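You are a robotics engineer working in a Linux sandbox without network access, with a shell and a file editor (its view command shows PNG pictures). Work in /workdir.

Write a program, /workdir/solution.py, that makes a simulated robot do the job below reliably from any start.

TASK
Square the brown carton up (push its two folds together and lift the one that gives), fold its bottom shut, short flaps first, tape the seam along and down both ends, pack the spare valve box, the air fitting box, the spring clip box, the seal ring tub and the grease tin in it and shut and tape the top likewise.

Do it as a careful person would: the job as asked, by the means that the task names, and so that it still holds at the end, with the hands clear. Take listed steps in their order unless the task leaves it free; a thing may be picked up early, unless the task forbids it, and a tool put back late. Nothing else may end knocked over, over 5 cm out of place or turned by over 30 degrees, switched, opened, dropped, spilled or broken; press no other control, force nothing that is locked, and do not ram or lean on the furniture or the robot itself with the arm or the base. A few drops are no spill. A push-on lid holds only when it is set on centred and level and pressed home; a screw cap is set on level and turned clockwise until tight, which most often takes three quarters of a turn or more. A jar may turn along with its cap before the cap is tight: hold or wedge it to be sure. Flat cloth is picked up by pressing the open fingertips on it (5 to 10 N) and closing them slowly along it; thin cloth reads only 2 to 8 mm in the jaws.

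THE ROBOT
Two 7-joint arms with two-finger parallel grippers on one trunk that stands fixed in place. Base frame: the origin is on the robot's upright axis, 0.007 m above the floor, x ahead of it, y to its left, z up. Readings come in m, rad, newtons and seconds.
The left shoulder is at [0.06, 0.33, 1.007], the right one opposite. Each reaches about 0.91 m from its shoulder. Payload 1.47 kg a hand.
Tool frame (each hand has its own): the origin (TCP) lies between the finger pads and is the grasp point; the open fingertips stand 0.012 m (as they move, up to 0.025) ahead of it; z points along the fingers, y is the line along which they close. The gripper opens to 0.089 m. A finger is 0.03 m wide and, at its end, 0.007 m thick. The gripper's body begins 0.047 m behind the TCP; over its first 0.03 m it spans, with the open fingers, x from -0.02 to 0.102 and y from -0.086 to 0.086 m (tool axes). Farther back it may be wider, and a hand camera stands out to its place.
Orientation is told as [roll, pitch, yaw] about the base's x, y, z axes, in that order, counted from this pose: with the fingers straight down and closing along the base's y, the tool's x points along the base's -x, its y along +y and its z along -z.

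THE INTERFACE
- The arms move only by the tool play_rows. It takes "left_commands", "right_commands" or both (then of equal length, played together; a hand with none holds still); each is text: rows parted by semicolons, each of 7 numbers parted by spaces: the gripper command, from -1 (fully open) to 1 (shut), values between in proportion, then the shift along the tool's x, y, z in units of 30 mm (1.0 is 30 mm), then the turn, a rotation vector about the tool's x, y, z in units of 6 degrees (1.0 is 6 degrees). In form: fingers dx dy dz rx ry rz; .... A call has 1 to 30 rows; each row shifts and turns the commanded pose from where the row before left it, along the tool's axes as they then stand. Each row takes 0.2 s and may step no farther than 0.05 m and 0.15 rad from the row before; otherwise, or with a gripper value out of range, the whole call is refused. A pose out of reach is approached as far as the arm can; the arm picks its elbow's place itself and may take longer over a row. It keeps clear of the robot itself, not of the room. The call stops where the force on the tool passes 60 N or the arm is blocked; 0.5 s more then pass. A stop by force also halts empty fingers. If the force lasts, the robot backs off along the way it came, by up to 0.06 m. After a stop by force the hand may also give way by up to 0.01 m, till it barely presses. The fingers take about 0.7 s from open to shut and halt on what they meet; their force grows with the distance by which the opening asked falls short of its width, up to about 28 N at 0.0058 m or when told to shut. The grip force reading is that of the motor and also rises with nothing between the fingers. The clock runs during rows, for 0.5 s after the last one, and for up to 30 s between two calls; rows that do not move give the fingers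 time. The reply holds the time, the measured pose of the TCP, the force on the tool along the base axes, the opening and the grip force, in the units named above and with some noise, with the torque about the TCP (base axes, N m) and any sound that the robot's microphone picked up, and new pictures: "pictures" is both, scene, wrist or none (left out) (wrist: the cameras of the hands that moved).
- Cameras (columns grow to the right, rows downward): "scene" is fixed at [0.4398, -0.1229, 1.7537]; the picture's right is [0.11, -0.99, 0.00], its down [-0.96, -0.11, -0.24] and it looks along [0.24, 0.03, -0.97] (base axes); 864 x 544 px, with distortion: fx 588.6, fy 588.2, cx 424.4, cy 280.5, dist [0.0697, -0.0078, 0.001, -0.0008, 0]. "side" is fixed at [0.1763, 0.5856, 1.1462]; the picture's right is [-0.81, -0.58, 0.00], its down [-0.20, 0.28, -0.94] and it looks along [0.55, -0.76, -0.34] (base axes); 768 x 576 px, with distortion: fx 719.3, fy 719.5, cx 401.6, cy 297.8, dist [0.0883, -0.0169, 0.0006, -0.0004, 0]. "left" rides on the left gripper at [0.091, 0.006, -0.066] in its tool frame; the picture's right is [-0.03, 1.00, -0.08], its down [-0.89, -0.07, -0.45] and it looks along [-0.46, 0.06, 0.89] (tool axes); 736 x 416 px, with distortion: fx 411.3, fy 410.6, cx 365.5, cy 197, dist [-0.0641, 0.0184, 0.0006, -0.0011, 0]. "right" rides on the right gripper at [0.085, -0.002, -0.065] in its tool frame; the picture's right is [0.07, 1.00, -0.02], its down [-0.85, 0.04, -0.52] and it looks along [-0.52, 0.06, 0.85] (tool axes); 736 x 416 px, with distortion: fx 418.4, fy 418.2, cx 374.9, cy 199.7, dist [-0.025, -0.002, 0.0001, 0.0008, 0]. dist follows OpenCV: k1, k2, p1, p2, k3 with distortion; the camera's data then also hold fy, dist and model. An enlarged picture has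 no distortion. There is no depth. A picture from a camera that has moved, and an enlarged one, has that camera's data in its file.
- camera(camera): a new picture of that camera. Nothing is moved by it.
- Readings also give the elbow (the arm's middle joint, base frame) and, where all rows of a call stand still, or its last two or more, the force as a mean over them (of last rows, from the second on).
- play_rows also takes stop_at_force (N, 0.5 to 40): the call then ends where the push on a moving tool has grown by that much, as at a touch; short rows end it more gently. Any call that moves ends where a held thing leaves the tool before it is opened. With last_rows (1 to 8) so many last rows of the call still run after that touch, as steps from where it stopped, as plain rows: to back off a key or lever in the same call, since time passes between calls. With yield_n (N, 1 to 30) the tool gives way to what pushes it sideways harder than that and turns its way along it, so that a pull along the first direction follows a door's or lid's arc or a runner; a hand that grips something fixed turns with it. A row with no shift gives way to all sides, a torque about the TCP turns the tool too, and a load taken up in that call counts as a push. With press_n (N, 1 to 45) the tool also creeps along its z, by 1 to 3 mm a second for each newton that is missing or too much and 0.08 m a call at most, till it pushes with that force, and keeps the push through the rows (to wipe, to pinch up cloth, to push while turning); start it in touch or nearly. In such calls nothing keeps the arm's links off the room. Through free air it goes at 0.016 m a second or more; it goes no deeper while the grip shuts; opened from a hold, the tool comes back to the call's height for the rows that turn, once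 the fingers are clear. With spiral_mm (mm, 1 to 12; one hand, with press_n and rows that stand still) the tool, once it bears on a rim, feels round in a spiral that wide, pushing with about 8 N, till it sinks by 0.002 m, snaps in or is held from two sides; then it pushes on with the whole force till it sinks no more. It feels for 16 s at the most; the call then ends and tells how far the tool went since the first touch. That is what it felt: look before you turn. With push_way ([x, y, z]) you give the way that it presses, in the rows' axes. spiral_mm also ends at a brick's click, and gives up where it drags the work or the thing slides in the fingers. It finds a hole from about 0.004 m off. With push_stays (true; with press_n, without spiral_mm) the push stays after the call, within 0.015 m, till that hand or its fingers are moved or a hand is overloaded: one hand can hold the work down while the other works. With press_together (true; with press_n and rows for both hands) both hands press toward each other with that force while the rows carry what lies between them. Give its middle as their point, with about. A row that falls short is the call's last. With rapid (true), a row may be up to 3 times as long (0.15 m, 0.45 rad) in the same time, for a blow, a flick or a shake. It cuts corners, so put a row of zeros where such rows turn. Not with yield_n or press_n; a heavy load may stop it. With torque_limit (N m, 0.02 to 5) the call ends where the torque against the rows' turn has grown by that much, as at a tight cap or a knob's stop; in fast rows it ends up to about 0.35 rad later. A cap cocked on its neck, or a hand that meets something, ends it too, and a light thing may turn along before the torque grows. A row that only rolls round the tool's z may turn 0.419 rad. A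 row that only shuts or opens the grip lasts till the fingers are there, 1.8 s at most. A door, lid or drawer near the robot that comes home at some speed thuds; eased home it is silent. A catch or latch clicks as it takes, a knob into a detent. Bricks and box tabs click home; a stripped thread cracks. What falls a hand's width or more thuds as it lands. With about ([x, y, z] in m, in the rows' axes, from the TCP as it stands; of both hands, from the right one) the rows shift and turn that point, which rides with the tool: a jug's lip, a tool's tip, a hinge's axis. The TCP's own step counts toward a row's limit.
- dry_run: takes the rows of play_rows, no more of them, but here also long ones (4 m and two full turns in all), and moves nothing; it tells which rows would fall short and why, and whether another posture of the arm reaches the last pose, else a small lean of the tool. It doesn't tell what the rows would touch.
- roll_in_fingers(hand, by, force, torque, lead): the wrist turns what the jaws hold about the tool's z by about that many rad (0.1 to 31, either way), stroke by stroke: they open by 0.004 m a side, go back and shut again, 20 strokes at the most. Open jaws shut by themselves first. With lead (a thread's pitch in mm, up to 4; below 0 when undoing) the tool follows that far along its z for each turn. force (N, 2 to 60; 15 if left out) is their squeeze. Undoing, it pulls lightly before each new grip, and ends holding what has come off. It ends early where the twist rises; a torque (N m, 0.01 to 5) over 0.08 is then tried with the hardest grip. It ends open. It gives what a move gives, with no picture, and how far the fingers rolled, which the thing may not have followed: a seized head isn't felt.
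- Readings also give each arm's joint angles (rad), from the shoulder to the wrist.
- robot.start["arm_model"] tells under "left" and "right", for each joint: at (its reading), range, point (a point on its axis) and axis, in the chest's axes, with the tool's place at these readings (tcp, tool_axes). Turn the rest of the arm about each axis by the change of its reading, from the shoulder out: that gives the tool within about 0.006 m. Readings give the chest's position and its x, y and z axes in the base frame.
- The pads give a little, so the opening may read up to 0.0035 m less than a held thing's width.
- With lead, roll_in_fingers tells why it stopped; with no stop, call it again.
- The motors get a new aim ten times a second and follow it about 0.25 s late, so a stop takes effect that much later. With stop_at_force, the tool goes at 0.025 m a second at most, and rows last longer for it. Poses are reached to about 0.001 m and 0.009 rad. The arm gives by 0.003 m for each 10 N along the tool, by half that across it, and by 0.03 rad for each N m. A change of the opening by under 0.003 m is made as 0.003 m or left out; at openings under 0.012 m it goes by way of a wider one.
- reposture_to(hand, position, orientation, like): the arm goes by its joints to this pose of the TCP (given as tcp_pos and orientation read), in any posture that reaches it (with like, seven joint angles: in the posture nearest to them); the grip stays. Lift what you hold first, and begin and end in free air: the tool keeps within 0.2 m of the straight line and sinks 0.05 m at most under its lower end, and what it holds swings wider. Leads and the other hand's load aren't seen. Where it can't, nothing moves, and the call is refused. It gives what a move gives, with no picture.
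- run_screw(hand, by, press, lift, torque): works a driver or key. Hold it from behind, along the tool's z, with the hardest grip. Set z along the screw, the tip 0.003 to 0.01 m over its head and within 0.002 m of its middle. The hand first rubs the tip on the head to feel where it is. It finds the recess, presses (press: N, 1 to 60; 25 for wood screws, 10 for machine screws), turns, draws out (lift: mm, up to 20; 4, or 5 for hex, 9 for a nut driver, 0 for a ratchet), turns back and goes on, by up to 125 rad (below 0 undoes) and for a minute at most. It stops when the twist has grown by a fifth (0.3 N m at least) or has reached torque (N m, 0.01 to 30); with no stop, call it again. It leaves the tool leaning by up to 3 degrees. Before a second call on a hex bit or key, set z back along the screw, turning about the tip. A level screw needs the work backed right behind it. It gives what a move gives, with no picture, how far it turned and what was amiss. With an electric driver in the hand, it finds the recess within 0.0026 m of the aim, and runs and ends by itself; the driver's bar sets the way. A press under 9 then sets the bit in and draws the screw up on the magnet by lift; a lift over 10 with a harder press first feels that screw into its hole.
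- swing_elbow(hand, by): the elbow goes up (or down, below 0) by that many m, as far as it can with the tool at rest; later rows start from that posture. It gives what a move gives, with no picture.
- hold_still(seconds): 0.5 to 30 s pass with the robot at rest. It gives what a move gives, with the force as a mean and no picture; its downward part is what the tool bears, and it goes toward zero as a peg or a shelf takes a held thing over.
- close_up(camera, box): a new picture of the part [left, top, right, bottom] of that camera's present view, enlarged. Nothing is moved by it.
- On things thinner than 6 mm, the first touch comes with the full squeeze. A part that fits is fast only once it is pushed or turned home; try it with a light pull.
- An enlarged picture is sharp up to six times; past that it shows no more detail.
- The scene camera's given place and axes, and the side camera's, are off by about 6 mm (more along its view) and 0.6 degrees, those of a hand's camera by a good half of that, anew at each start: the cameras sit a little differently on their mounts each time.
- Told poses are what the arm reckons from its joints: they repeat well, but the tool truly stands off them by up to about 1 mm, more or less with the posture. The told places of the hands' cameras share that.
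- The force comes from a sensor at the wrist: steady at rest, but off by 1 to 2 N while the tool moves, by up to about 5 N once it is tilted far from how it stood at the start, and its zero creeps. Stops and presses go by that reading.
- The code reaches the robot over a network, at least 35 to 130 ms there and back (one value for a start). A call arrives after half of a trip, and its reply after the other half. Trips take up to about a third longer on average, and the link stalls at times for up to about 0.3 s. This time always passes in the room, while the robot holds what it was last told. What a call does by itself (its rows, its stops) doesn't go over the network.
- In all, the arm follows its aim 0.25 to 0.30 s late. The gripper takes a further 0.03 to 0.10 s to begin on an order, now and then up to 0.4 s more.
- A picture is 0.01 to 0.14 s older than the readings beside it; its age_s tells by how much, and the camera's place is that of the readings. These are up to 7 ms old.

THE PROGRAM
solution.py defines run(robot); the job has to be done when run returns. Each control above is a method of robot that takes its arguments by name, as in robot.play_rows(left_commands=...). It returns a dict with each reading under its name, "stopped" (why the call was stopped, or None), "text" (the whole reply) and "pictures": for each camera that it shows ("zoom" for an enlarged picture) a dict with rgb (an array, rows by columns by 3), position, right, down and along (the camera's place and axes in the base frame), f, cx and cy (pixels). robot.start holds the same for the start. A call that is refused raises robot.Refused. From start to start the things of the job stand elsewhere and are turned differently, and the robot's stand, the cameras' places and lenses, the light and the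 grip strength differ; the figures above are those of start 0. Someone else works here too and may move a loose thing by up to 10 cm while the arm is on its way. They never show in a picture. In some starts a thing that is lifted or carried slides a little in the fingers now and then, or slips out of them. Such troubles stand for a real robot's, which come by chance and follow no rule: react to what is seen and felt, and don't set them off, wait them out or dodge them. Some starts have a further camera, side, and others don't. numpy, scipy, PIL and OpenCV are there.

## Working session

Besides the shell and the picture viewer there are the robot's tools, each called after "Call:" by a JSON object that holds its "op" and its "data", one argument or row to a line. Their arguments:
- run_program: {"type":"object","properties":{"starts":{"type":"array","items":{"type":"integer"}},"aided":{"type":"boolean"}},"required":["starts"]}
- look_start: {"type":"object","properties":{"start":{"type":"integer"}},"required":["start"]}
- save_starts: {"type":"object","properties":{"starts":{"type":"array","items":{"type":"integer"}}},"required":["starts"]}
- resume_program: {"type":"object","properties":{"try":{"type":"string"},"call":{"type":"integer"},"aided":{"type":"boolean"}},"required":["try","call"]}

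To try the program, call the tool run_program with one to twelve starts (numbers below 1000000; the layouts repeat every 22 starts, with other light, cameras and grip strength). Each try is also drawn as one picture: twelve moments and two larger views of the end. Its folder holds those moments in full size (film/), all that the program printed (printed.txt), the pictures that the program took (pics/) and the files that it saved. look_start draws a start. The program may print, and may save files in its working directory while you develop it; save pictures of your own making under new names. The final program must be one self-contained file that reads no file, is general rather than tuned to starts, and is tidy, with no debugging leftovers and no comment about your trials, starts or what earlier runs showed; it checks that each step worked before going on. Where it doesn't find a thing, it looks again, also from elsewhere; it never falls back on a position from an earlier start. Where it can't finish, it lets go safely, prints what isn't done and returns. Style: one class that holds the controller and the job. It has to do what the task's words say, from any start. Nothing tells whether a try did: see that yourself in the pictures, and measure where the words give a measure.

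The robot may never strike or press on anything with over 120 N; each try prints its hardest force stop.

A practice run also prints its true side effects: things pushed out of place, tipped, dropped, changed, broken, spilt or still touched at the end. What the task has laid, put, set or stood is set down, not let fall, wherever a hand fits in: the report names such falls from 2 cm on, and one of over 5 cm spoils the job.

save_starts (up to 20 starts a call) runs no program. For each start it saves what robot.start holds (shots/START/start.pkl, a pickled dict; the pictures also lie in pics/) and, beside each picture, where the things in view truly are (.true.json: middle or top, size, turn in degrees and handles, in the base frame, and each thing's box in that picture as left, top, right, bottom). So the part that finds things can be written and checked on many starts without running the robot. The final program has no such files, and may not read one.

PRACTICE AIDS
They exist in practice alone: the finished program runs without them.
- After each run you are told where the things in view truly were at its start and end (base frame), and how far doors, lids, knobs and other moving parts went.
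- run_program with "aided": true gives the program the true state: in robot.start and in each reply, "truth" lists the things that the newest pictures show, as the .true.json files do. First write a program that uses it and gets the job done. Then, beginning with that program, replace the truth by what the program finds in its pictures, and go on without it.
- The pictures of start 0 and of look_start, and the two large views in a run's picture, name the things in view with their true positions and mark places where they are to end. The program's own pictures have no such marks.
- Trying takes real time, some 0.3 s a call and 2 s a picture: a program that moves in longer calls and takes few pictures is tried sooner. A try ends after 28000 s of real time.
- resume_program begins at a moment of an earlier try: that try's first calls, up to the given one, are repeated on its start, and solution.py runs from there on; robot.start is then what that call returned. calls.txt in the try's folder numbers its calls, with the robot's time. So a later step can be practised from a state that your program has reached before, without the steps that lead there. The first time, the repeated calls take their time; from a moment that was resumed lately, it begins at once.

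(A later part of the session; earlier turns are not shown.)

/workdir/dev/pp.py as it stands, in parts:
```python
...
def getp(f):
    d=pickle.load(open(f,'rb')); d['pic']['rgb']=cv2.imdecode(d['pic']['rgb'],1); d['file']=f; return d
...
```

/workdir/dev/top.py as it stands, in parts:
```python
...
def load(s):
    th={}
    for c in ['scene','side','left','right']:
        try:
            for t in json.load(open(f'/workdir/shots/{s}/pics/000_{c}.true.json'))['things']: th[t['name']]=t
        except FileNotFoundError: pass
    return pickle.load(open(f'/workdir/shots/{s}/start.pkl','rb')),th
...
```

```bash
cd /workdir && sed -n 1,350p src/d_job.py
```

```text
    # ------------------------------------------------------------------------------------------ clearing the table

    def get_bearings(self):
        """Finds the table, its height and what is on it, and picks the spot to work on."""
        for hand in HANDS:
            self.rest(hand)
        pictures = [self.picture(hand) for hand in HANDS]
        self.find_edges(pictures)
        self.survey(pictures)
        things = [*self.items.values(), self.flat_carton()]
        free = max((point for point in self.table_points(0.05) if self.within_reach("left", (point, tool(0, 8)))),
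                   key=lambda point: min(distance_to(thing, point)[0] for thing in things))
        rotation = tool(self.bearing("left", free), 15)
        self.travel("left", touching(free + 0.12 * Z, Z, rotation))
        self.opening["left"] = 0
        self.shift("left", -0.09 * Z, speed=0.08)
        if not self.shift("left", -0.07 * Z, stop_at_force=3):
            raise RuntimeError("the table was not felt")
        position, rotation = self.pose("left")
        self.table = (position + rotation @ [-0.0135, 0, TIP[2] - 0.002])[2] - 0.002
        self.shift("left", 0.1 * Z)
        self.rest("left")
        self.find_edges(pictures)
        self.survey(pictures)
        normal, distance = self.edges[0]
        x = max(0.615, (distance + 0.07 * normal[1]) / normal[0] + 0.133)
        y = min(-0.05, 0.33 - np.sqrt(max(0.7 ** 2 - (x - 0.06) ** 2, 0)))
        self.spot = np.array([x, y, self.table])

    def table_points(self, margin):
        """A grid over the left part of the table."""
        points = np.array([(x, y, self.table) for x in np.arange(0.46, 0.9, 0.015) for y in np.arange(-0.1, 0.5, 0.015)])
        return points[self.inside_table(points) > margin]

    def inside_table(self, points):
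        return np.min([points @ normal - distance for normal, distance in self.edges], axis=0)

    def flat_carton(self):
        return dict(foot=self.at(-HALF_WIDTH, 0, 0), heading=self.heading, size=(0.42, 0.275, 0.013), round=False)

    def standing_carton(self):
        return dict(foot=self.spot, heading=ASKEW, size=(0.26, 0.19, 0.2), round=False)

    def others(self, name):
        return [item for other, item in self.items.items() if other != name]

    def grip_pose(self, item, heading, pitch, lead=0):
        point = item["foot"] + lead * level(heading) + (item["size"][2] - 0.008) * Z
        return placed(point, tool(heading, pitch), np.array([0, 0, 0.012]))

    def room_for_hand(self, pose, item, obstacles):
        points = hand_points(pose, item["size"][1] + 0.016)
        return min([distance_to(thing, points).min() for thing in obstacles], default=1)

    def plan_grip(self, item, obstacles, pitches, lead=0, least_room=0.002):
        """The heading and pitch from which the left hand takes an item best, or None."""
        bearing = self.bearing("left", item["foot"])
        headings = bearing + np.arange(-90, 91, 15) if item["round"] else item["heading"] + np.array([0, 180])
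        choices = []
        for heading, pitch in itertools.product(headings, pitches):
            pose = self.grip_pose(item, heading, pitch, lead)
            aside = abs(wrap(heading - bearing))
            if aside < 125 and self.within_reach("left", pose) and self.within_reach("left", shifted(pose, 0.1 * Z)):
                room = self.room_for_hand(pose, item, obstacles)
                if room > least_room:
                    choices.append((min(room, 0.015) - 3e-5 * (aside + abs(pitch)), heading, pitch))
        return max(choices)[1:] if choices else None

    def out_of_the_way(self, item, margin=0):
        """Whether an item is clear of the room that the carton and the hands at its ends take up."""
        x, y, _ = (outline_of(item) - self.spot).T
        return np.all(y > np.interp(x, [0.08, 0.2], [0.18, 0.14]) + margin)

    def ready_to_pack(self, name, items):
        """Whether an item is out of the carton's way and can be gripped as its slot asks."""
        item, kind = items[name], ITEMS[name]
        obstacles = [self.standing_carton()] + [items[other] for other in items if other != name]
        return self.out_of_the_way(item) and bool(self.plan_grip(item, obstacles, [kind["pitch"]], kind["lead"]))

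    def plan_parking(self, name, pitch, obstacles, choosy):
        """A place out of the way for an item, or None; if choosy, one where it is ready to pack and hinders no other."""
        ready = [name] + [other for other in self.items if other != name and self.ready_to_pack(other, self.items)]
        points = self.table_points(0.035)
        points = points[(points[:, 1] > self.spot[1] + 0.18) & (distance_to(self.items[name], points) > 0)
                        & (np.min([distance_to(thing, points) for thing in obstacles], axis=0) > 0.03)]
        ranges = np.linalg.norm((points - self.arms["left"]["points"][0])[:, :2], axis=1)
        cost = np.abs(ranges - 0.66 - 0.004 * ITEMS[name]["pitch"]) + 0.3 * np.abs(points[:, 1] - 0.28)
        for room, aside in itertools.product((0.012, 0.004), (0, 30, -30, 60, -60, 90)):
            for point in points[np.argsort(cost)]:
                item = dict(self.items[name], foot=point, heading=self.bearing("left", point) + aside)
                outline, pose = outline_of(item), self.grip_pose(item, item["heading"], pitch)
                if not (self.within_reach("left", shifted(pose, 0.1 * Z + 0.008 * X))
                        and self.inside_table(outline).min() > 0.008 + room and self.out_of_the_way(item, 0.008)
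                        and min(distance_to(thing, outline).min() for thing in obstacles) > 0.01 + room
                        and self.room_for_hand(pose, item, obstacles) > room):
                    continue
                grown = dict(item, size=np.add(item["size"], (room, room, 0)), foot=point + 0.008 * X)
                if not choosy or all(self.ready_to_pack(other, {**self.items, name: grown}) for other in ready):
                    return item
        return None

    def plan_pull(self, item, obstacles):
        """The nearest place to which an item can be slid and where it can then be gripped, or None."""
        points, outline = self.table_points(0.07), outline_of(item)
        points = points[np.argsort(np.linalg.norm(points - item["foot"], axis=1))][4:]
        for gap, point in itertools.product((0.012, 0), points):
            path = np.vstack([outline + part * (point - item["foot"]) for part in np.linspace(0.1, 1, 10)])
            beyond = dict(item, foot=point + 0.025 * level(self.bearing("left", point)))
            if (all(distance_to(thing, path).min() > gap for thing in obstacles)
                    and self.plan_grip(dict(item, foot=point), obstacles, (10, 25), least_room=0.01)
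                    and self.plan_grip(beyond, [], (10, 25))):
                return point
        return None

    def make_room(self):
        """Puts aside the items that are in the carton's way or too far off to be gripped."""
        def waiting():
            return [name for name, item in self.items.items()
                    if not (self.out_of_the_way(item) and self.plan_grip(item, [], PITCHES))]

        for _ in range(20):
            if not waiting():
                self.look_for_items(list(ITEMS))
                if not waiting():
                    return
            self.rearrange(waiting(), self.flat_carton())
        raise RuntimeError("the items could not be put aside")

    def rearrange(self, names, carton):
        """Parks one of these items. If none can be gripped, it slides one clear, or else clears a lane for that."""
        names = sorted(names, key=lambda name: self.items[name]["foot"][0])
        if any(self.put_aside(name, [carton]) for name in names):
            return
        for name in names:
            point = self.plan_pull(self.items[name], self.others(name) + [carton])
            if point is not None:
                self.pull(name, point)
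                return
        for name in names:
            foot, point = self.items[name]["foot"], self.plan_pull(self.items[name], [carton])
            if point is None:
                continue
            lane = dict(foot=(foot + point) / 2, heading=heading_of(point - foot), round=False,
                        size=(np.linalg.norm(point - foot) + 0.14, 0.14, 0.005))
            gaps = {other: distance_to(lane, outline_of(self.items[other])).min() for other in self.items if other != name}
            if any(self.put_aside(other, [carton, lane]) for other in sorted(gaps, key=gaps.get)):
                return
        raise RuntimeError("these cannot be reached or put aside: " + ", ".join(names))

    def put_aside(self, name, avoid):
        """Moves an item to a parking place; returns whether there is a way to do that."""
        obstacles = self.others(name) + avoid
        for choosy, room, pitch in itertools.product((True, False), (0.01, 0.002), PITCHES):
            grip = self.plan_grip(self.items[name], obstacles, [pitch], least_room=room)
            parked = grip and self.plan_parking(name, pitch, obstacles, choosy)
            if parked:
                if self.pick(name, *grip):
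                    self.park(name, parked, pitch)
                return True
        return False

    def pull(self, name, point):
        """Slides an item to a point, with the nearer hand."""
        foot = self.items[name]["foot"]
        hand = "left" if foot[1] > 0 else "right"
        if self.look_closely(hand, name, self.grip_pose(self.items[name], self.bearing(hand, foot), 45, -0.03)):
            item = self.items[name]
            way = point - item["foot"]
            behind = np.arange(0, 0.07, 0.002)
            to_edge = behind[distance_to(item, item["foot"] - np.outer(behind, unit(way))) < 0.003].max()
            self.drag(hand, item["foot"] + item["size"][2] * Z, to_edge, way)
        self.rest(hand)
        self.look_for_items(list(self.items))

    def pick(self, name, heading, pitch, lead=0):
        """Lifts an item with the left hand. If that fails, it looks anew where the items are."""
        if not self.look_closely("left", name, self.grip_pose(self.items[name], heading, pitch)):
            return False
        item = self.items[name]
        if not item["round"]:
            heading += wrap(2 * (item["heading"] - heading)) / 2
        pose = self.grip_pose(item, heading, pitch, lead)
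        self.opening["left"] = item["size"][1] + 0.016
        self.move(left=[shifted(pose, 0.055 * Z), shifted(pose, 0.032 * Z)], speed=0.12)
        if not self.move(left=pose, stop_at_force=5):
            self.grip(item)
        self.move(left=shifted(pose, 0.07 * Z), speed=0.12)
        return self.still_carrying()

    def grip(self, item):
        """Closes the left fingers on an item; on a box no harder than it takes, since its card would crush."""
        for squeeze in [0.008] if item["round"] else np.arange(0.003, 0.008, 0.0012):
            self.fingers("left", item["size"][1] - squeeze)
            if self.now["left_finger_force"] > 5.5:
                self.holding["left"] = True
                return
            self.fingers("left", item["size"][1] + 0.004)

    def still_carrying(self):
        """Whether the left hand has its item; if not, it looks anew where the items are."""
        if self.holding["left"] and self.has_hold("left"):
            return True
        self.holding["left"] = False
        self.look_for_items(list(self.items))
        return False

    def set_down(self, item, pose):
        """Lowers the held item from 0.03 m above a pose until it stands, and lets go."""
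        self.move(left=shifted(pose, -0.008 * Z), stop_at_force=3)
        self.holding["left"] = False
        self.fingers("left", item["size"][1] + 0.007)

    def park(self, name, parked, pitch):
        parked["size"] = self.items[name]["size"]
        pose = self.grip_pose(parked, parked["heading"], pitch)
        self.move(left=[self.halfway(shifted(pose, 0.07 * Z)), shifted(pose, 0.07 * Z), shifted(pose, 0.03 * Z)])
        if self.still_carrying():
            self.set_down(parked, pose)
            self.shift("left", 0.1 * Z)
            self.items[name] = parked

    def halfway(self, pose):
        """A pose halfway to another, by which the left hand turns the way that its wrist allows."""
        position, rotation = self.aim["left"]
        bearing = self.bearing("left", position)
        here, there = (wrap(heading_of(axes[:, 0]) - bearing) for axes in (rotation, pose[1]))
        return (position + pose[0]) / 2, turn(Z, (there - here) / 2) @ rotation

    # --------------------------------------------------------------------------------------------- squaring it up

    def at(self, along, across, height):
        """A point by the carton: along its length toward the left, across it away from the robot, over the table."""
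        return self.foot + along * level(self.heading) + across * level(self.heading - 90) + height * Z

    def square_up(self):
        for _ in range(9):
            angle = self.look_at_sleeve()
            if angle > 81:
                return
            if angle > 14:
                self.set_creases()
            elif self.within_reach("left", self.at_folds(2, -16)[0]):
                self.open_sleeve()
            else:
                self.push_flat_carton()
        raise RuntimeError("the carton does not stay square")

    def at_folds(self, angle, force):
        """The poses in which the hands push on the sleeve's two folds with a force, while it is open by an angle."""
        edge, give, climb = np.array([-0.015, 0, 0.0215]), force / STIFFNESS, np.interp(angle, [55, 90], [0, 0.06])
        left = self.at(HALF_LENGTH + 0.002 - give - climb * cos(angle), 0, 0.001 + climb * sin(angle))
        right = self.at(give - HALF_LENGTH - 0.003 - 2 * HALF_WIDTH * cos(angle), 0,
                        2 * HALF_WIDTH * sin(angle) - 0.005 - angle / 15000)
        return (placed(left, tool(self.heading, -np.clip(angle - 60, 0, 35)), edge),
                placed(right, tool(self.heading - 180, -np.clip(angle - 45, 0, 20)), edge))

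    def push_flat_carton(self):
        """Pushes the flat carton by its right fold toward the left hand, and steers it straight."""
        length = max(self.spot[1] - self.foot[1], 0.03)
        steer = np.clip(ACROSS + 4 - self.heading, -120 * length, 120 * length)
        beside, way = self.at_folds(2, -16)[1], [self.at_folds(2, 0)[1]]
        for part in np.linspace(0.1, 0.9, 5):
            step = length / 5 * level(self.heading + part * steer - 0.21 * steer / length)
            way.append((way[-1][0] + step, turn(Z, steer / 5) @ way[-1][1]))
        self.travel("right", shifted(beside, 0.1 * Z))
        self.opening["right"] = 0.07
        self.move(right=shifted(beside, 0.02 * Z), speed=0.1)
        if not self.move(right=beside, stop_at_force=4):
            self.move(right=way, speed=0.06)
        self.shift("right", -0.01 * Y, 0.1 * Z)

    def open_sleeve(self):
        """Slides the flat carton to the spot by its folds, pushes them together and lifts the right one."""
        beside = self.at_folds(2, -16)
        for hand, pose in zip(HANDS[::-1], beside[::-1]):
            self.travel(hand, shifted(pose, 0.08 * Z - 0.02 * X))
            self.opening[hand] = 0.055
        self.move_pairs([[shifted(pose, 0.02 * Z) for pose in beside]], speed=0.1)
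        if not self.move_pairs([[shifted(pose, 0.002 * Z) for pose in beside]], stop_at_force=4):
            self.move_pairs([self.at_folds(2, -8), self.at_folds(2, 7)], speed=0.025)
            self.foot, self.heading = self.spot, ACROSS
            self.move_pairs([self.at_folds(2, 7)], speed=0.06, spin=10)
            self.move_pairs([self.at_folds(2, 24)], speed=0.025)
            arc = [(5, 24), (10, 18), (20, 10), (30, 6), (45, 4), (60, 3), (75, 2), (90, 1), (100, 1)]
            self.move_pairs([self.at_folds(*step) for step in arc], speed=0.045)
            self.move_pairs([self.at_folds(angle, -4) for angle in (85, 70, 55, 40)] + [self.at_folds(25, -25)], speed=0.1)
        self.move(**{hand: shifted(self.aim[hand], 0.15 * Z + side * 0.03 * level(self.heading) - 0.02 * X)
                     for hand, side in zip(HANDS, (1, -1))})
        self.rest("left")

    def set_creases(self):
        """Pins the half open carton by a flap and folds it well past square, so that it springs back to square."""
        away, edge = level(self.heading - 90), np.array([-0.015, 0, 0.0215])
        pin = placed(self.at(-0.02, -0.121, 0), tool(self.heading - 180, 0, 55))
        self.travel("left", shifted(pin, 0.11 * Z - 0.09 * away), POSTURE_PIN)
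        self.opening.update(left=0, right=0.055)
        self.move(left=[shifted(pin, 0.018 * Z - 0.03 * away), shifted(pin, 0.018 * Z)], speed=0.1)
        self.move(left=shifted(pin, -0.003 * Z), speed=0.03)

        def on_fold(angle, gap=0.003):
            point = self.at(-HALF_LENGTH - gap - 2 * HALF_WIDTH * cos(angle), 0, 2 * HALF_WIDTH * sin(angle) - 0.012)
            return placed(point, tool(self.heading - 180, -20), edge)

        def on_wall(angle, gap=BOARD):
            point = self.at(-HALF_LENGTH - 0.158 * cos(angle) - gap * sin(angle), 0,
                            BOARD + 0.158 * sin(angle) - gap * cos(angle))
            return placed(point, tool(self.heading - 180, -np.clip(110 - angle, 0, 20)), edge)

        self.travel("right", shifted(on_fold(16, 0.02), 0.15 * Z))
        self.move(right=on_fold(16, 0.02))
        self.move(right=[on_fold(angle) for angle in (20, 35, 50, 70, 85)]
                  + [on_wall(angle) for angle in (95, 105, 120, 135)], speed=0.07)
        self.call("hold_still", seconds=14)
        self.move(right=[on_wall(angle, 0.008) for angle in (120, 100, 80, 65)], speed=0.08)
        self.shift("right", 0.12 * Z)
        self.shift("left", 0.022 * Z, -0.06 * away, 0.2 * Z + 0.15 * Y)
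        self.rest("left")

    # ------------------------------------------------------------------------------------------ turning it about

    def clasp(self, point, heading, pitch, inward, gap):
        """The poses of both hands with their fingertips a gap away from the carton's end walls."""
        return [touching(point + side * (HALF_LENGTH + BOARD + gap) * level(heading), side * level(heading),
                         tool(heading - 90, pitch) @ turn(X, -side * inward)) for side in (1, -1)]

    def tip_over(self, *rests):
        """Tips the carton away from the robot between both hands, a quarter turn for each rest that is given."""
        def hands(foot, heading, height, tipped, gap):
            offset = turn(level(heading), tipped) @ (0.03 * Z - 0.03 * level(heading - 90))
            return self.clasp(foot + height * Z + offset, heading, 75 - tipped, 65, gap)

        for hand, pose in zip(HANDS, hands(self.foot, self.heading, 0.21, 0, 0.06)):
            self.travel(hand, pose, POSTURE_TIP[hand])
            self.opening[hand] = 0
        for middle in rests:
            here = (self.foot, self.heading)
            self.move_pairs([hands(*here, 0.19, 0, 0.05), hands(*here, self.middle, 0, 0.04)], speed=0.1)
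            before = self.force("left") - self.force("right")
            self.move_pairs([hands(*here, self.middle, 0, -0.007)], speed=0.05)
            if (self.force("left") - self.force("right") - before) @ level(self.heading) < 5:
                raise RuntimeError("the carton was not felt between the hands")
            self.move_pairs([hands(self.foot + part * (self.spot - self.foot),
                                   self.heading + part * (ACROSS - self.heading), 0.19, 90 * part, -0.007)
                             for part in np.linspace(0, 1, 7)] + [hands(self.spot, ACROSS, middle + 0.012, 90, -0.007)],
                            speed=0.15, spin=35)
            self.foot, self.heading, self.middle = self.spot, ACROSS, middle
            self.move_pairs([hands(self.spot, ACROSS, middle - 0.002, 90, -0.007)], speed=0.03)
            self.move_pairs([hands(self.spot, ACROSS, middle, 90, 0.03)], speed=0.06)
            self.move_pairs([hands(self.spot, ACROSS, 0.21, tipped, 0.06) for tipped in (90, 45, 0)])
```

```bash
cd /workdir && sed -n 351,700p src/d_job.py
```

```text
        self.move_pairs([hands(self.spot, ACROSS, 0.3, 0, 0.08)])
        self.rest("left")
        self.look_at_carton(shut=False)

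    def turn_askew(self):
        """Turns the open carton on the spot, by its near long flap."""
        for _ in range(3):
            def pinch(part):
                heading = self.heading + part * (ASKEW - self.heading)
                point = self.foot + part * (self.spot - self.foot) - (HALF_WIDTH + BOARD / 2) * level(heading - 90)
                return point + (self.middle + HALF_HEIGHT + 0.07) * Z, tool(heading - 180)

            self.travel("right", shifted(pinch(0), 0.09 * Z))
            self.fingers("right", 0.06)
            self.move(right=pinch(0), speed=0.1)
            self.fingers("right", 0)
            lag = 0.045 * level(ASKEW) * (self.middle == ON_FLAPS)  # with no bottom yet, its far wall trails
            self.move(right=[shifted(pinch(part), part * lag) for part in np.linspace(0, 1, 7)] + [pinch(1)],
                      speed=0.05, spin=30)
            self.fingers("right", 0.04)
            self.shift("right", 0.09 * Z)
            self.foot, self.heading = self.spot, ASKEW
            self.look_at_carton(shut=False)
            if np.linalg.norm(self.foot - self.spot) < 0.02 and abs(self.heading - ASKEW) < 5:
                return
        raise RuntimeError("the carton could not be turned")

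    def turn_across(self):
        """Turns the shut carton back on the spot, between both hands."""
        def hands(part, gap, lift=0):
            heading = self.heading + part * (ACROSS - self.heading)
            point = self.foot + part * (self.spot - self.foot) - 0.02 * level(heading - 90)
            return self.clasp(point + (self.middle + HALF_HEIGHT - 0.012 + lift) * Z, heading, 40, 0, gap)

        for hand, pose in zip(HANDS[::-1], hands(0, 0.022, 0.07)[::-1]):
            self.travel(hand, pose)
            self.opening[hand] = 0
        self.move_pairs([hands(0, 0.022, 0.04), hands(0, 0.022), hands(0, -0.001)], speed=0.04)
        self.move_pairs([hands(part, -0.001) for part in np.linspace(0, 1, 11)], speed=0.1, spin=25)
        self.move_pairs([hands(1, 0.025)], speed=0.05)
        self.move_pairs([hands(1, 0.06, 0.1)])
        self.foot, self.heading = self.spot, ACROSS
        self.rest("left")
        self.look_at_carton(shut=True)

    def stand_bottom_up(self):
        self.tip_over(ON_FLAPS)
        self.turn_askew()

    def stand_upright(self):
        self.turn_across()
        self.tip_over(ON_SIDE, ON_BOTTOM)
        self.turn_askew()

    # ------------------------------------------------------------------------------------------ folding the flaps

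    def on_short_flap(self, end, angle, radius, across):
        """A point on the outside of the near (1) or far (-1) short flap, and the normal there."""
        out = end * level(self.heading)
        normal = cos(angle) * out + sin(angle) * Z
        hinge = self.at(end * (HALF_LENGTH + BOARD / 2), across, self.middle + HALF_HEIGHT - SHORT_DROP)
        return hinge + radius * (cos(angle) * Z - sin(angle) * out) + BOARD / 2 * normal, normal

    def on_long_flap(self, hand, angle, inset=None, gap=0):
        """The pose of a hand on its long flap: on the edge, firmly enough to lead it by friction, or inset from it."""
        if hand == "left":
            side, along, rotation = 1, 0.07, tool(self.heading - 90, 0, -20)
        else:
            side, along, rotation = -1, -0.03, tool(self.heading + 90, -22)
        radius = FLAP - (inset or np.interp(angle, [0, 30, 60, 90], [0.0095, 0.0055, 0.0025, 0.0005]))
        across = HALF_WIDTH + BOARD / 2 + (BOARD / 2 + gap) * cos(angle) - radius * sin(angle)
        height = self.middle + HALF_HEIGHT + radius * cos(angle) + (BOARD / 2 + gap) * sin(angle)
        return placed(self.at(along, side * across, height), rotation)

    def fold_shut(self):
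        """Folds the four flaps that stand up. It ends with the left hand pressing on the seam."""
        def near_flap(angle, gap=0):
            point, normal = self.on_short_flap(1, angle, np.interp(angle, [20, 55], [0.068, 0.045]), -0.027)
            return touching(point + gap * normal, normal, tool(self.heading - 180, 50))

        def far_flap(angle, gap=0):
            point, normal = self.on_short_flap(-1, angle, np.interp(angle, [0, 90], [0.062, 0.076]), -0.036)
            rotation = tool(self.heading + 90, -12, np.interp(angle, [0, 48], [18, 0]))
            return placed(point + gap * normal, rotation, np.array([0.0135, -0.046, 0.012]))

        # Both short flaps go down together; the open right hand then spans the gap and holds the two.
        self.travel("right", shifted(far_flap(0, 0.024), 0.08 * Z))
        self.fingers("right", OPEN)
        self.travel("left", shifted(near_flap(0, 0.016), 0.07 * Z))
        self.fingers("left", 0)
        self.move(left=near_flap(0, 0.016), right=far_flap(0, 0.024), speed=0.1)
        angles = [(0, 0), (15, 15), (32, 28), (50, 38), (68, 48), (85, 60), (100, 75), (100, 90)]
        self.move_pairs([(near_flap(near), far_flap(far)) for near, far in angles]
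                        + [(near_flap(100), far_flap(90, -0.011))], speed=0.05)
        self.shift("left", 0.03 * Z + 0.02 * level(self.heading), 0.12 * Z + 0.04 * level(self.heading))

        # Half folded, the left long flap keeps the short ones down, and the right hand is free for its own.
        self.move(left=shifted(self.on_long_flap("left", 0), 0.04 * Z))
        self.move(left=[self.on_long_flap("left", angle) for angle in (0, 5, 15, 30, 40, 50)], speed=0.045)
        self.shift("right", -0.12 * self.aim["right"][1][:, 2], speed=0.12)
        self.opening["right"] = 0
        self.move(right=shifted(self.on_long_flap("right", 0), 0.03 * Z), speed=0.05)
        self.move(right=[self.on_long_flap("right", angle) for angle in (0, 5, 15, 30, 45, 60, 75, 84, 70, 55)],
                  speed=0.045)

        # Now that it is creased, the right flap is shut by its face, which leaves the seam free for the left one.
        self.move(right=[self.on_long_flap("right", *step) for step in
                         ((48, 0.028, 0.006), (62, 0.03, 0.002), (76, 0.032), (90, 0.032))], speed=0.045)
        if self.move(left=[self.on_long_flap("left", angle) for angle in (60, 75, 90)], stop_at_force=18):
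            raise RuntimeError("a long flap jammed")
        self.shift("left", -0.007 * Z, speed=0.04)
        self.shift("right", 0.03 * Z, 0.1 * Z + 0.1 * level(self.heading + 90))
        self.hold_seam()

    def hold_seam(self):
        """Makes the left hand press firmly on the shut flaps; a stop of either arm takes that pressure off."""
        self.shift("left", (self.force("left")[2] - 20) / STIFFNESS * Z, speed=0.04)
        proud = self.pose("left")[0][2] - self.on_long_flap("left", 90)[0][2]
        if not -0.004 < proud < 0.008:
            raise RuntimeError("the flaps are not shut flat")

    # ---------------------------------------------------------------------------------------------------- taping

    def holding_gun(self, gun):
        """The pose of the right hand that gives the gun a pose."""
        position, rotation = self.gun_in_hand
        return gun[0] + gun[1] @ position, gun[1] @ rotation

    def roller_at(self, along, height, slope, across=0):
        """The pose that puts the roller at a point by the seam, with the handle rising at a slope along it."""
        back = cos(slope) * level(self.heading) + sin(slope) * Z
        side = level(self.heading + 90)
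        point = self.at(along, across, self.middle + HALF_HEIGHT + BOARD / 2 + height)
        return self.holding_gun((point, np.column_stack([-back, np.cross(back, side), side])))

    def carrying_pose(self):
        return np.array([0.52, -0.48, self.table + 0.3]), tool(-20, 40)

    def take_gun(self):
        """Takes up the gun by its handle, and holds it upright beside the carton."""
        for _ in range(6):
            self.gun_in_hand = GUN_GRIP, tool(0, 38)
            self.look_at_gun()
            grip = self.holding_gun(self.gun)
            if not self.within_reach("right", shifted(grip, 0.05 * Z)):
                self.pull_gun()
                continue
            self.travel("right", shifted(grip, 0.1 * Z))
            if not self.gun_is_still_there():
                continue
            grip = self.holding_gun(self.gun)
            self.opening["right"] = 0.05
            self.move(right=shifted(grip, 0.045 * Z), speed=0.1)
            self.move(right=grip, stop_at_force=4)
            if np.linalg.norm(self.pose("right")[0] - grip[0]) < 0.008:
                self.fingers("right", 0)
                self.holding["right"] = self.has_hold("right")
            if self.holding["right"]:
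                self.note_gun_in_hand()
                self.shift("right", 0.06 * Z, speed=0.05)
                self.move(right=[shifted(grip, 0.12 * Z - 0.05 * X), self.carrying_pose()], speed=0.15)
            if self.holding["right"] and self.has_hold("right"):
                self.travel("right", self.roller_at(-0.16, 0.02, 81, -0.14), POSTURE_TAPE)
                if self.has_hold("right"):
                    self.measure_gun_in_hand()
                    return
            self.holding["right"] = False
            self.fingers("right", 0.05)
            self.shift("right", 0.08 * Z)
        raise RuntimeError("the tape gun could not be taken up")

    def pull_gun(self):
        """Slides the gun nearer: by its handle if it lies crosswise, which turns it too, or else by its roll."""
        origin, axes = self.gun
        outward = level(self.bearing("right", origin + axes @ GUN_HUB))
        crosswise = outward @ axes[:, 1]
        if abs(crosswise) > 0.5:
            way = unit(outward + np.sign(crosswise) * axes[:, 1])
            self.drag("right", origin + axes @ [-0.215, GUN_GRIP[1], 0.012], 0.014, -0.06 * way)
        else:
            self.drag("right", origin + axes @ GUN_HUB, 0.053, -0.07 * outward)

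    def put_gun_back(self):
        """Lays the gun down where it was found, or as near to that as the arm reaches."""
        home, axes = self.gun_home
        middle = home + axes @ GUN_MIDDLE
        nearer = -level(self.bearing("right", middle))
        choices = itertools.product(np.arange(0, 0.2, 0.01), range(-60, 61, 6))
        for distance, twist in sorted(choices, key=lambda choice: np.hypot((choice[0] / 0.04) ** 2, (choice[1] / 25) ** 2)):
            rotation = turn(Z, twist) @ axes
            self.gun = middle + distance * nearer - rotation @ GUN_MIDDLE, rotation
            pose = self.holding_gun(self.gun)
            if self.within_reach("right", shifted(pose, 0.05 * Z)):
                break
        self.travel("right", self.carrying_pose())
        self.move(right=[shifted(pose, 0.12 * Z - 0.05 * X), shifted(pose, 0.035 * Z)], speed=0.15)
        if self.has_hold("right"):
            self.move(right=shifted(pose, 0.001 * Z), speed=0.03)
        self.holding["right"] = False
        self.fingers("right", 0.05)
        self.shift("right", 0.05 * Z, 0.08 * Z - 0.04 * X)

    def bear_on_wall(self, end, height, slope):
        """Presses the roller on the near (1) or far (-1) end wall; returns how far along the hand then aims."""
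        along = end * (HALF_LENGTH + BOARD + ROLLER + 0.012)
        self.move(right=self.roller_at(along, height, slope), speed=0.1)
        free, push = self.force("right"), 0
        for _ in range(8):
            along -= end * np.clip((6.3 - push) / 650, -0.004, 0.009)
            self.move(right=self.roller_at(along, height, slope), speed=0.03)
            push = end * (self.force("right") - free) @ level(self.heading)
            if abs(push - 6.3) < 0.7:
                return along
        raise RuntimeError("the roller did not bear on the carton's end")

    def roll(self, *way):
        """Leads the roller through points; returns how often tape was heard to come off the roll."""
        self.sounds = []
        self.move(right=[self.roller_at(*point) for point in way], speed=0.04, spin=20)
        return self.sounds.count("rip")

    def tape_seam(self):
        """Lays one strip up the far end, along the seam and down the near end, and cuts it."""
        self.look_at_seam()
        self.take_gun()
        self.hold_seam()
        end, low = HALF_LENGTH + BOARD, ROLLER - 0.005
        self.move(right=[self.roller_at(-0.165, -0.052, 81, -0.1), self.roller_at(-0.165, -0.052, 81)], speed=0.15)
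        far = self.bear_on_wall(-1, -0.052, 81)
        laid = [self.roll((far, -0.008, 76))]
        laid.append(self.roll((-end - 0.007, 0.002, 74), (-end - 0.003, 0.008, 73), (-end + 0.005, low, 73), (-0.025, low, 73)))

        # Tape and roller hold the flaps now; the left hand makes way, and then steadies the carton from the side.
        pin = placed(self.at(0, 0.025, self.middle + HALF_HEIGHT), tool(90, -30))
        away = level(self.heading - 90)
        lifted = shifted(self.aim["left"], 0.06 * Z + 0.01 * level(self.heading))
        self.move(left=[lifted, shifted(lifted, 0.12 * away), shifted(pin, 0.05 * Z + 0.16 * Y)])
        laid.append(self.roll((0.06, low, 60), (end - 0.008, low, 42)))
        self.move(left=shifted(pin, 0.025 * Z))
        self.move(left=shifted(pin, -0.012 * Z), speed=0.04)
        self.roll((end, ROLLER, 40), (end + 0.02, ROLLER, 40))
        near = self.bear_on_wall(1, -0.01, 39)
        laid.append(self.sounds.count("rip"))
        laid.append(self.roll((near, -0.053, 39)))
        for slope in (44, 48, 51, 54):
            if "snap" in self.sounds:
                break
            self.roll((near + 0.003, -0.053, slope))
        self.move(right=[self.roller_at(0.165, -0.05, 45), self.roller_at(0.165, 0.04, 50), self.roller_at(0.12, 0.1, 50, -0.03)],
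                  left=[self.aim["left"], shifted(pin, 0.05 * Z), shifted(pin, 0.1 * Z + 0.15 * Y)], speed=0.13)
        self.put_gun_back()
        self.rest("left")
        self.look_at_carton(shut=True)
        self.look_at_ends()

    # --------------------------------------------------------------------------------------------------- packing

    def pack(self):
        for name in ITEMS:
            self.pack_item(name)

    def pack_item(self, name):
        kind = ITEMS[name]
        self.back_up_carton()
        self.look_for_items(list(self.items))
        for _ in range(8):
            carton = self.standing_carton()
            grip = self.plan_grip(self.items[name], self.others(name) + [carton], [kind["pitch"]], kind["lead"], 0)
            if not grip:
                self.rearrange([name], carton)
            elif self.pick(name, *grip, kind["lead"]) and self.put_in(name):
                del self.items[name]
                return
        raise RuntimeError(f"the {name} could not be packed")

    def back_up_carton(self):
        """Sets the right fingertips against the carton's near long wall, so that it cannot be pushed that way."""
        away = level(self.heading - 90)
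        pose = placed(self.at(0, -HALF_WIDTH - BOARD - 0.001, 0.08), tool(self.heading - 90, 60),
                      np.array([0.0145, 0, 0.012]))
        if np.linalg.norm(self.aim["right"][0] - pose[0]) > 0.02:
            self.travel("right", shifted(pose, 0.17 * Z - 0.06 * away))
            self.opening["right"] = OPEN
            self.move(right=shifted(pose, -0.03 * away))
        self.move(right=pose, speed=0.04)

    def put_in(self, name):
        """Carries the held item over the flaps, lowers it into the middle of the carton and on into its slot."""
        kind, far = ITEMS[name], self.heading - 180
        item = dict(self.items[name], foot=self.at(*kind["slot"], 2 * BOARD))
        slot = self.grip_pose(item, far + kind["turn"], kind["pitch"], kind["lead"])
        gate = (self.at(0, 0, 0.275), tool(far, 18))
        self.move(left=(self.aim["left"][0] * [0.9, 1, 0] + gate[0][2] * Z, tool(heading_of(self.aim["left"][1][:, 0]), 18)))
        if not self.still_carrying():
            return False
        self.move(left=[self.halfway(gate), gate])
        self.move(left=[shifted(gate, -0.08 * Z), shifted(slot, 0.07 * Z), shifted(slot, 0.03 * Z)], stop_at_force=6)
        self.set_down(item, slot)
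        self.move(left=shifted(slot, 0.045 * Z), speed=0.08)
        if kind["sweep"]:
            self.sweep(item, kind)
        self.move(left=[shifted(slot, 0.07 * Z), shifted(gate, -0.08 * Z), gate], speed=0.12)
        return True

    def sweep(self, item, kind):
        """Pushes a box from the middle of the carton over to the near long wall."""
        along, (_, width, height) = kind["slot"][0] - 0.6 * kind["lead"], item["size"]

        def finger(across, lift, roll):
            return placed(self.at(along, across, height + lift), tool(self.heading - 180, kind["pitch"], roll))

        self.fingers("left", 0)
        start, end = width / 2 + 0.017, width + 0.008 - HALF_WIDTH
        self.move(left=finger(start, 0.022, 14), speed=0.08)
        self.move(left=[finger(start, -0.006, 14), finger(end, -0.006, -8)], stop_at_force=6)
        self.move(left=[finger(end + 0.01, -0.004, -8), finger(0, 0.03, 0)], speed=0.08)

    def clear_carton(self):
        self.shift("right", -0.06 * level(self.heading - 90), 0.17 * Z)
        self.rest("left")
        self.look_at_carton(shut=False)

    # --------------------------------------------------------------------------------------------------- the job

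    def steps(self):
        return [("find the things", self.get_bearings),
                ("make room", self.make_room),
                ("square the carton up", self.square_up),
                ("stand it bottom up", self.stand_bottom_up),
                ("fold the bottom shut", self.fold_shut),
                ("tape the bottom", self.tape_seam),
                ("stand it upright", self.stand_upright),
                ("pack the items", self.pack),
                ("look", self.clear_carton),
                ("fold the top shut", self.fold_shut),
                ("tape the top", self.tape_seam)]
```

```bash
cd /workdir && cat dev/pp.py dev/ed.py dev/sum.sh dev/tr.sh dev/util.py; ls runs/046_start13; df -h . | tail -1
```

```text
"""pp.py run cols width call... : montage of the pictures of these calls"""
import sys,pickle,glob,cv2,numpy as np
def getp(f):
    d=pickle.load(open(f,'rb')); d['pic']['rgb']=cv2.imdecode(d['pic']['rgb'],1); d['file']=f; return d
def montage(ims,cols,w,out='/workdir/v/a.png'):
    ims=[cv2.resize(i,(w,int(i.shape[0]*w/i.shape[1])),interpolation=cv2.INTER_AREA) for i in ims]; h=max(i.shape[0] for i in ims)
    M=np.zeros((h*((len(ims)+cols-1)//cols),w*cols,3),np.uint8)
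    for k,i in enumerate(ims): M[k//cols*h:k//cols*h+i.shape[0],k%cols*w:k%cols*w+w]=i if i.ndim==3 else i[...,None]
    cv2.imwrite(out,M[:,:,::-1])
if __name__=='__main__':
    fs=[f for d in sorted(glob.glob('/workdir/runs/%s*'%sys.argv[1])) for f in sorted(glob.glob(d+'/p[0-9]*.pkl'))]; ims=[]
    for f in fs:
        if any((a.isdigit() and int(a)==int(f[-8:-4])) or (not a.isdigit() and a in pickle.load(open(f,'rb'))['where']) for a in sys.argv[4:]):
            im=getp(f)['pic']['rgb']; cv2.putText(im,f.split('/')[-2][9:]+':'+f[-8:-4],(5,25),0,.8,(0,0,255),2); ims.append(im)
    montage(ims,int(sys.argv[2]),int(sys.argv[3]))
import glob
def rep(a,b,n=1):
    hit=0
    for f in sorted(glob.glob('/workdir/src/*.py'))+['/workdir/dev/shim.py','/workdir/dev/mock2.py']:
        s=open(f).read()
        if a in s: hit+=s.count(a); open(f,'w').write(s.replace(a,b))
    if hit!=n: print('!!',hit,'hits for',a[:70])
def redef(name,text):
    """replace a method or function by name"""
    import re
    for f in sorted(glob.glob('/workdir/src/*.py')):
        s=open(f).read(); m=re.search(r'^( *)def %s\('%name,s,re.M)
        if m and len(m.group(1))<=4:
            e=re.compile(r'\n\n+(?= {0,%d}\S)'%len(m.group(1))).search(s,m.end())
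            end=e.start() if e else len(s.rstrip('\n'))
            new=s[:m.start()]+text.strip('\n')+s[end:] if text.strip() else s[:m.start()].rstrip('\n')+s[end:]
            open(f,'w').write(new); return
    print('!! no def',name)
#!/bin/bash
# sum.sh run : one line per start
cd /workdir; date +%d-%H:%M; for d in $(ls -d runs/$1* | sort -V); do echo ${d#*start} $(grep STEP $d/log.txt | tail -1 | cut -d' ' -f2) $(grep "^FAIL\|^END\|^!" $d/log.txt | sed 's/{.*//; s/RuntimeError//; s/(the readings.*one//' | cut -c1-260); done
#!/bin/bash
# tr.sh from to [run]: trace lines without joints
cd /workdir; d=$(ls -d runs/${3}* | sort -V | tail -1); awk -v a=$1 -v b=$2 '$1>=a && $1<=b' $d/trace.txt | sed 's/ q\[[^]]*\]//g; s/travel:[0-9]*</T</; s/; the commanded pose is now the measured one//; s/<[a-z_]*:[0-9]*<[a-z_]*:[0-9]*//' | cut -c1-200
import sys,json,glob,pickle; sys.path.insert(0,'/workdir/dev')
from base import *
from top import load
def lp(f):
    f=f.replace('.png','').replace('.json','')
    p={k:(np.array(v) if isinstance(v,list) else v) for k,v in json.load(open(f+'.json')).items()}
    p['rgb']=cv2.imread(f+'.png')[:,:,::-1].copy(); return p
def sample(pic,P):
    uv=project(pic,P).astype(np.float32); return cv2.remap(pic['rgb'],uv[...,0],uv[...,1],cv2.INTER_CUBIC)
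def plane(pic,o,ex,ey,xr,yr,res,grid=.01):
    xs=np.arange(xr[0],xr[1],res); ys=np.arange(yr[1],yr[0],-res)
    im=sample(pic,np.asarray(o)+xs[None,:,None]*ex+ys[:,None,None]*ey)
    if grid:
        for x in np.arange(np.ceil(xr[0]/grid),xr[1]/grid)*grid:
            for y in np.arange(np.ceil(yr[0]/grid),yr[1]/grid)*grid:
                big=abs(round(x/grid))%5==0 and abs(round(y/grid))%5==0
                c=(int(round((x-xr[0])/res)),int(round((yr[1]-y)/res)))
                cv2.circle(im,c,2 if big else 1,(0,0,255) if big else (0,255,255),-1)
                if big: cv2.putText(im,'%d,%d'%(round(x*1e3),round(y*1e3)),c,0,.4,(0,0,255),1)
    return im
def save(f,im): cv2.imwrite(f,im[:,:,::-1] if im.ndim==3 else im)
calls.txt
film
film.png
log.txt
p0004.pkl
p0006.pkl
p0014.pkl
p0025.pkl
p0041.pkl
p0043.pkl
p0054.pkl
p0065.pkl
p0076.pkl
p0078.pkl
p0086.pkl
p0101.pkl
p0116.pkl
p0129.pkl
p0139.pkl
p0159.pkl
p0161.pkl
p0163.pkl
p0165.pkl
p0169.pkl
p0173.pkl
p0206.pkl
p0209.pkl
p0212.pkl
p0223.pkl
p0242.pkl
p0252.pkl
p0258.pkl
p0260.pkl
p0279.pkl
p0281.pkl
p0300.pkl
p0302.pkl
p0317.pkl
p0319.pkl
p0334.pkl
p0336.pkl
p0351.pkl
p0371.pkl
p0373.pkl
p0375.pkl
p0377.pkl
p0381.pkl
p0385.pkl
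p0426.pkl
p0429.pkl
p0432.pkl
pics
printed.txt
s00.pkl
s01.pkl
s02.pkl
s03.pkl
s04.pkl
s05.pkl
s06.pkl
s07.pkl
s08.pkl
s09.pkl
s10.pkl
solution.py
trace.txt
/dev/vda        252G  2.8G   79G   4% /
```

```bash
cd /workdir && python3 dev/pp.py 046 4 490 4 6 && python3 - <<'E'
import sys; sys.path.insert(0,'dev')
from pp import *
for f in sorted(glob.glob('runs/046_start13/p0*.pkl')):
    d=pickle.load(open(f,'rb')); print(f[-8:-4],d['cam'][0],d['where'].split(':')[0], d['where'].split('<')[1].split(':')[0] if '<' in d['where'] else '',end=' | ')
d=getp('runs/046_start13/p0004.pkl')
print({k:v for k,v in d['pic'].items() if k!='rgb'})
for t in d['truth']: print(t)
E
```

```text
0004 l get_bearings  | 0006 r get_bearings  | 0014 l look_closely pick | 0025 l look_closely pick | 0041 l look_for_items still_carrying | 0043 l look_closely pick | 0054 l look_closely pick | 0065 l look_closely pick | 0076 l look_for_items make_room | 0078 r overlook_carton look_at_sleeve | 0086 r overlook_carton look_at_sleeve | 0101 r overlook_carton look_at_sleeve | 0116 r overlook_carton look_at_sleeve | 0129 r overlook_carton look_at_carton | 0139 r overlook_carton look_at_carton | 0159 r look_at_seam tape_seam | 0161 r look_at_gun take_gun | 0163 r find_gun look_at_gun | 0165 r gun_is_still_there take_gun | 0169 r note_gun_in_hand take_gun | 0173 r measure_gun_in_hand take_gun | 0206 r overlook_carton look_at_carton | 0209 l look_at_ends tape_seam | 0212 r look_at_ends tape_seam | 0223 r overlook_carton look_at_carton | 0242 r overlook_carton look_at_carton | 0252 r overlook_carton look_at_carton | 0258 l look_for_items pack_item | 0260 l look_closely pick | 0279 l look_for_items pack_item | 0281 l look_closely pick | 0300 l look_for_items pack_item | 0302 l look_closely pick | 0317 l look_for_items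 pack_item | 0319 l look_closely pick | 0334 l look_for_items pack_item | 0336 l look_closely pick | 0351 r overlook_carton look_at_carton | 0371 r look_at_seam tape_seam | 0373 r look_at_gun take_gun | 0375 r find_gun look_at_gun | 0377 r gun_is_still_there take_gun | 0381 r note_gun_in_hand take_gun | 0385 r measure_gun_in_hand take_gun | 0426 r overlook_carton look_at_carton | 0429 l look_at_ends tape_seam | 0432 r look_at_ends tape_seam | {'position': array([0.6034, 0.2369, 1.3248]), 'right': array([-0.0617, -0.9975, -0.0335]), 'down': array([-0.997 ,  0.0632, -0.045 ]), 'along': array([ 0.0469,  0.0306, -0.9985]), 'f': 431.3, 'cx': 356.7, 'cy': 215.6, 'fy': 430.9, 'dist': array([-0.0902,  0.0148,  0.0012,  0.0008,  0.    ]), 'model': 'radial', 'age_s': 0.043}
{'name': 'brown carton', 'centre': [0.645, -0.269, 0.762], 'size': [0.24, 0.101, 0.004], 'yaw': -89.0, 'tilt': 0, 'foot_top_z': [0.76, 0.764]}
{'name': 'spare valve box', 'centre': [0.644, -0.073, 0.779], 'size': [0.092, 0.045, 0.037], 'yaw': -14.0, 'tilt': 0, 'foot_top_z': [0.76, 0.797]}
{'name': 'brown carton inside', 'top': [0.6, -0.27, 0.849], 'size': [0.228, 0.158], 'yaw': -89.0}
{'name': 'air fitting box', 'centre': [0.718, 0.164, 0.777], 'size': [0.073, 0.049, 0.033], 'yaw': -171.0, 'tilt': 0, 'foot_top_z': [0.76, 0.793]}
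{'name': 'spring clip box', 'centre': [0.594, 0.036, 0.775], 'size': [0.078, 0.043, 0.029], 'yaw': -144.0, 'tilt': 0, 'foot_top_z': [0.76, 0.79]}
{'name': 'seal ring tub', 'centre': [0.539, -0.107, 0.781], 'size': [0.048, 0.048, 0.04], 'yaw': -43.0, 'tilt': 0, 'foot_top_z': [0.76, 0.801]}
{'name': 'grease tin', 'centre': [0.712, 0.035, 0.777], 'size': [0.055, 0.055, 0.032], 'yaw': 114.0, 'tilt': 0, 'foot_top_z': [0.76, 0.793]}
```

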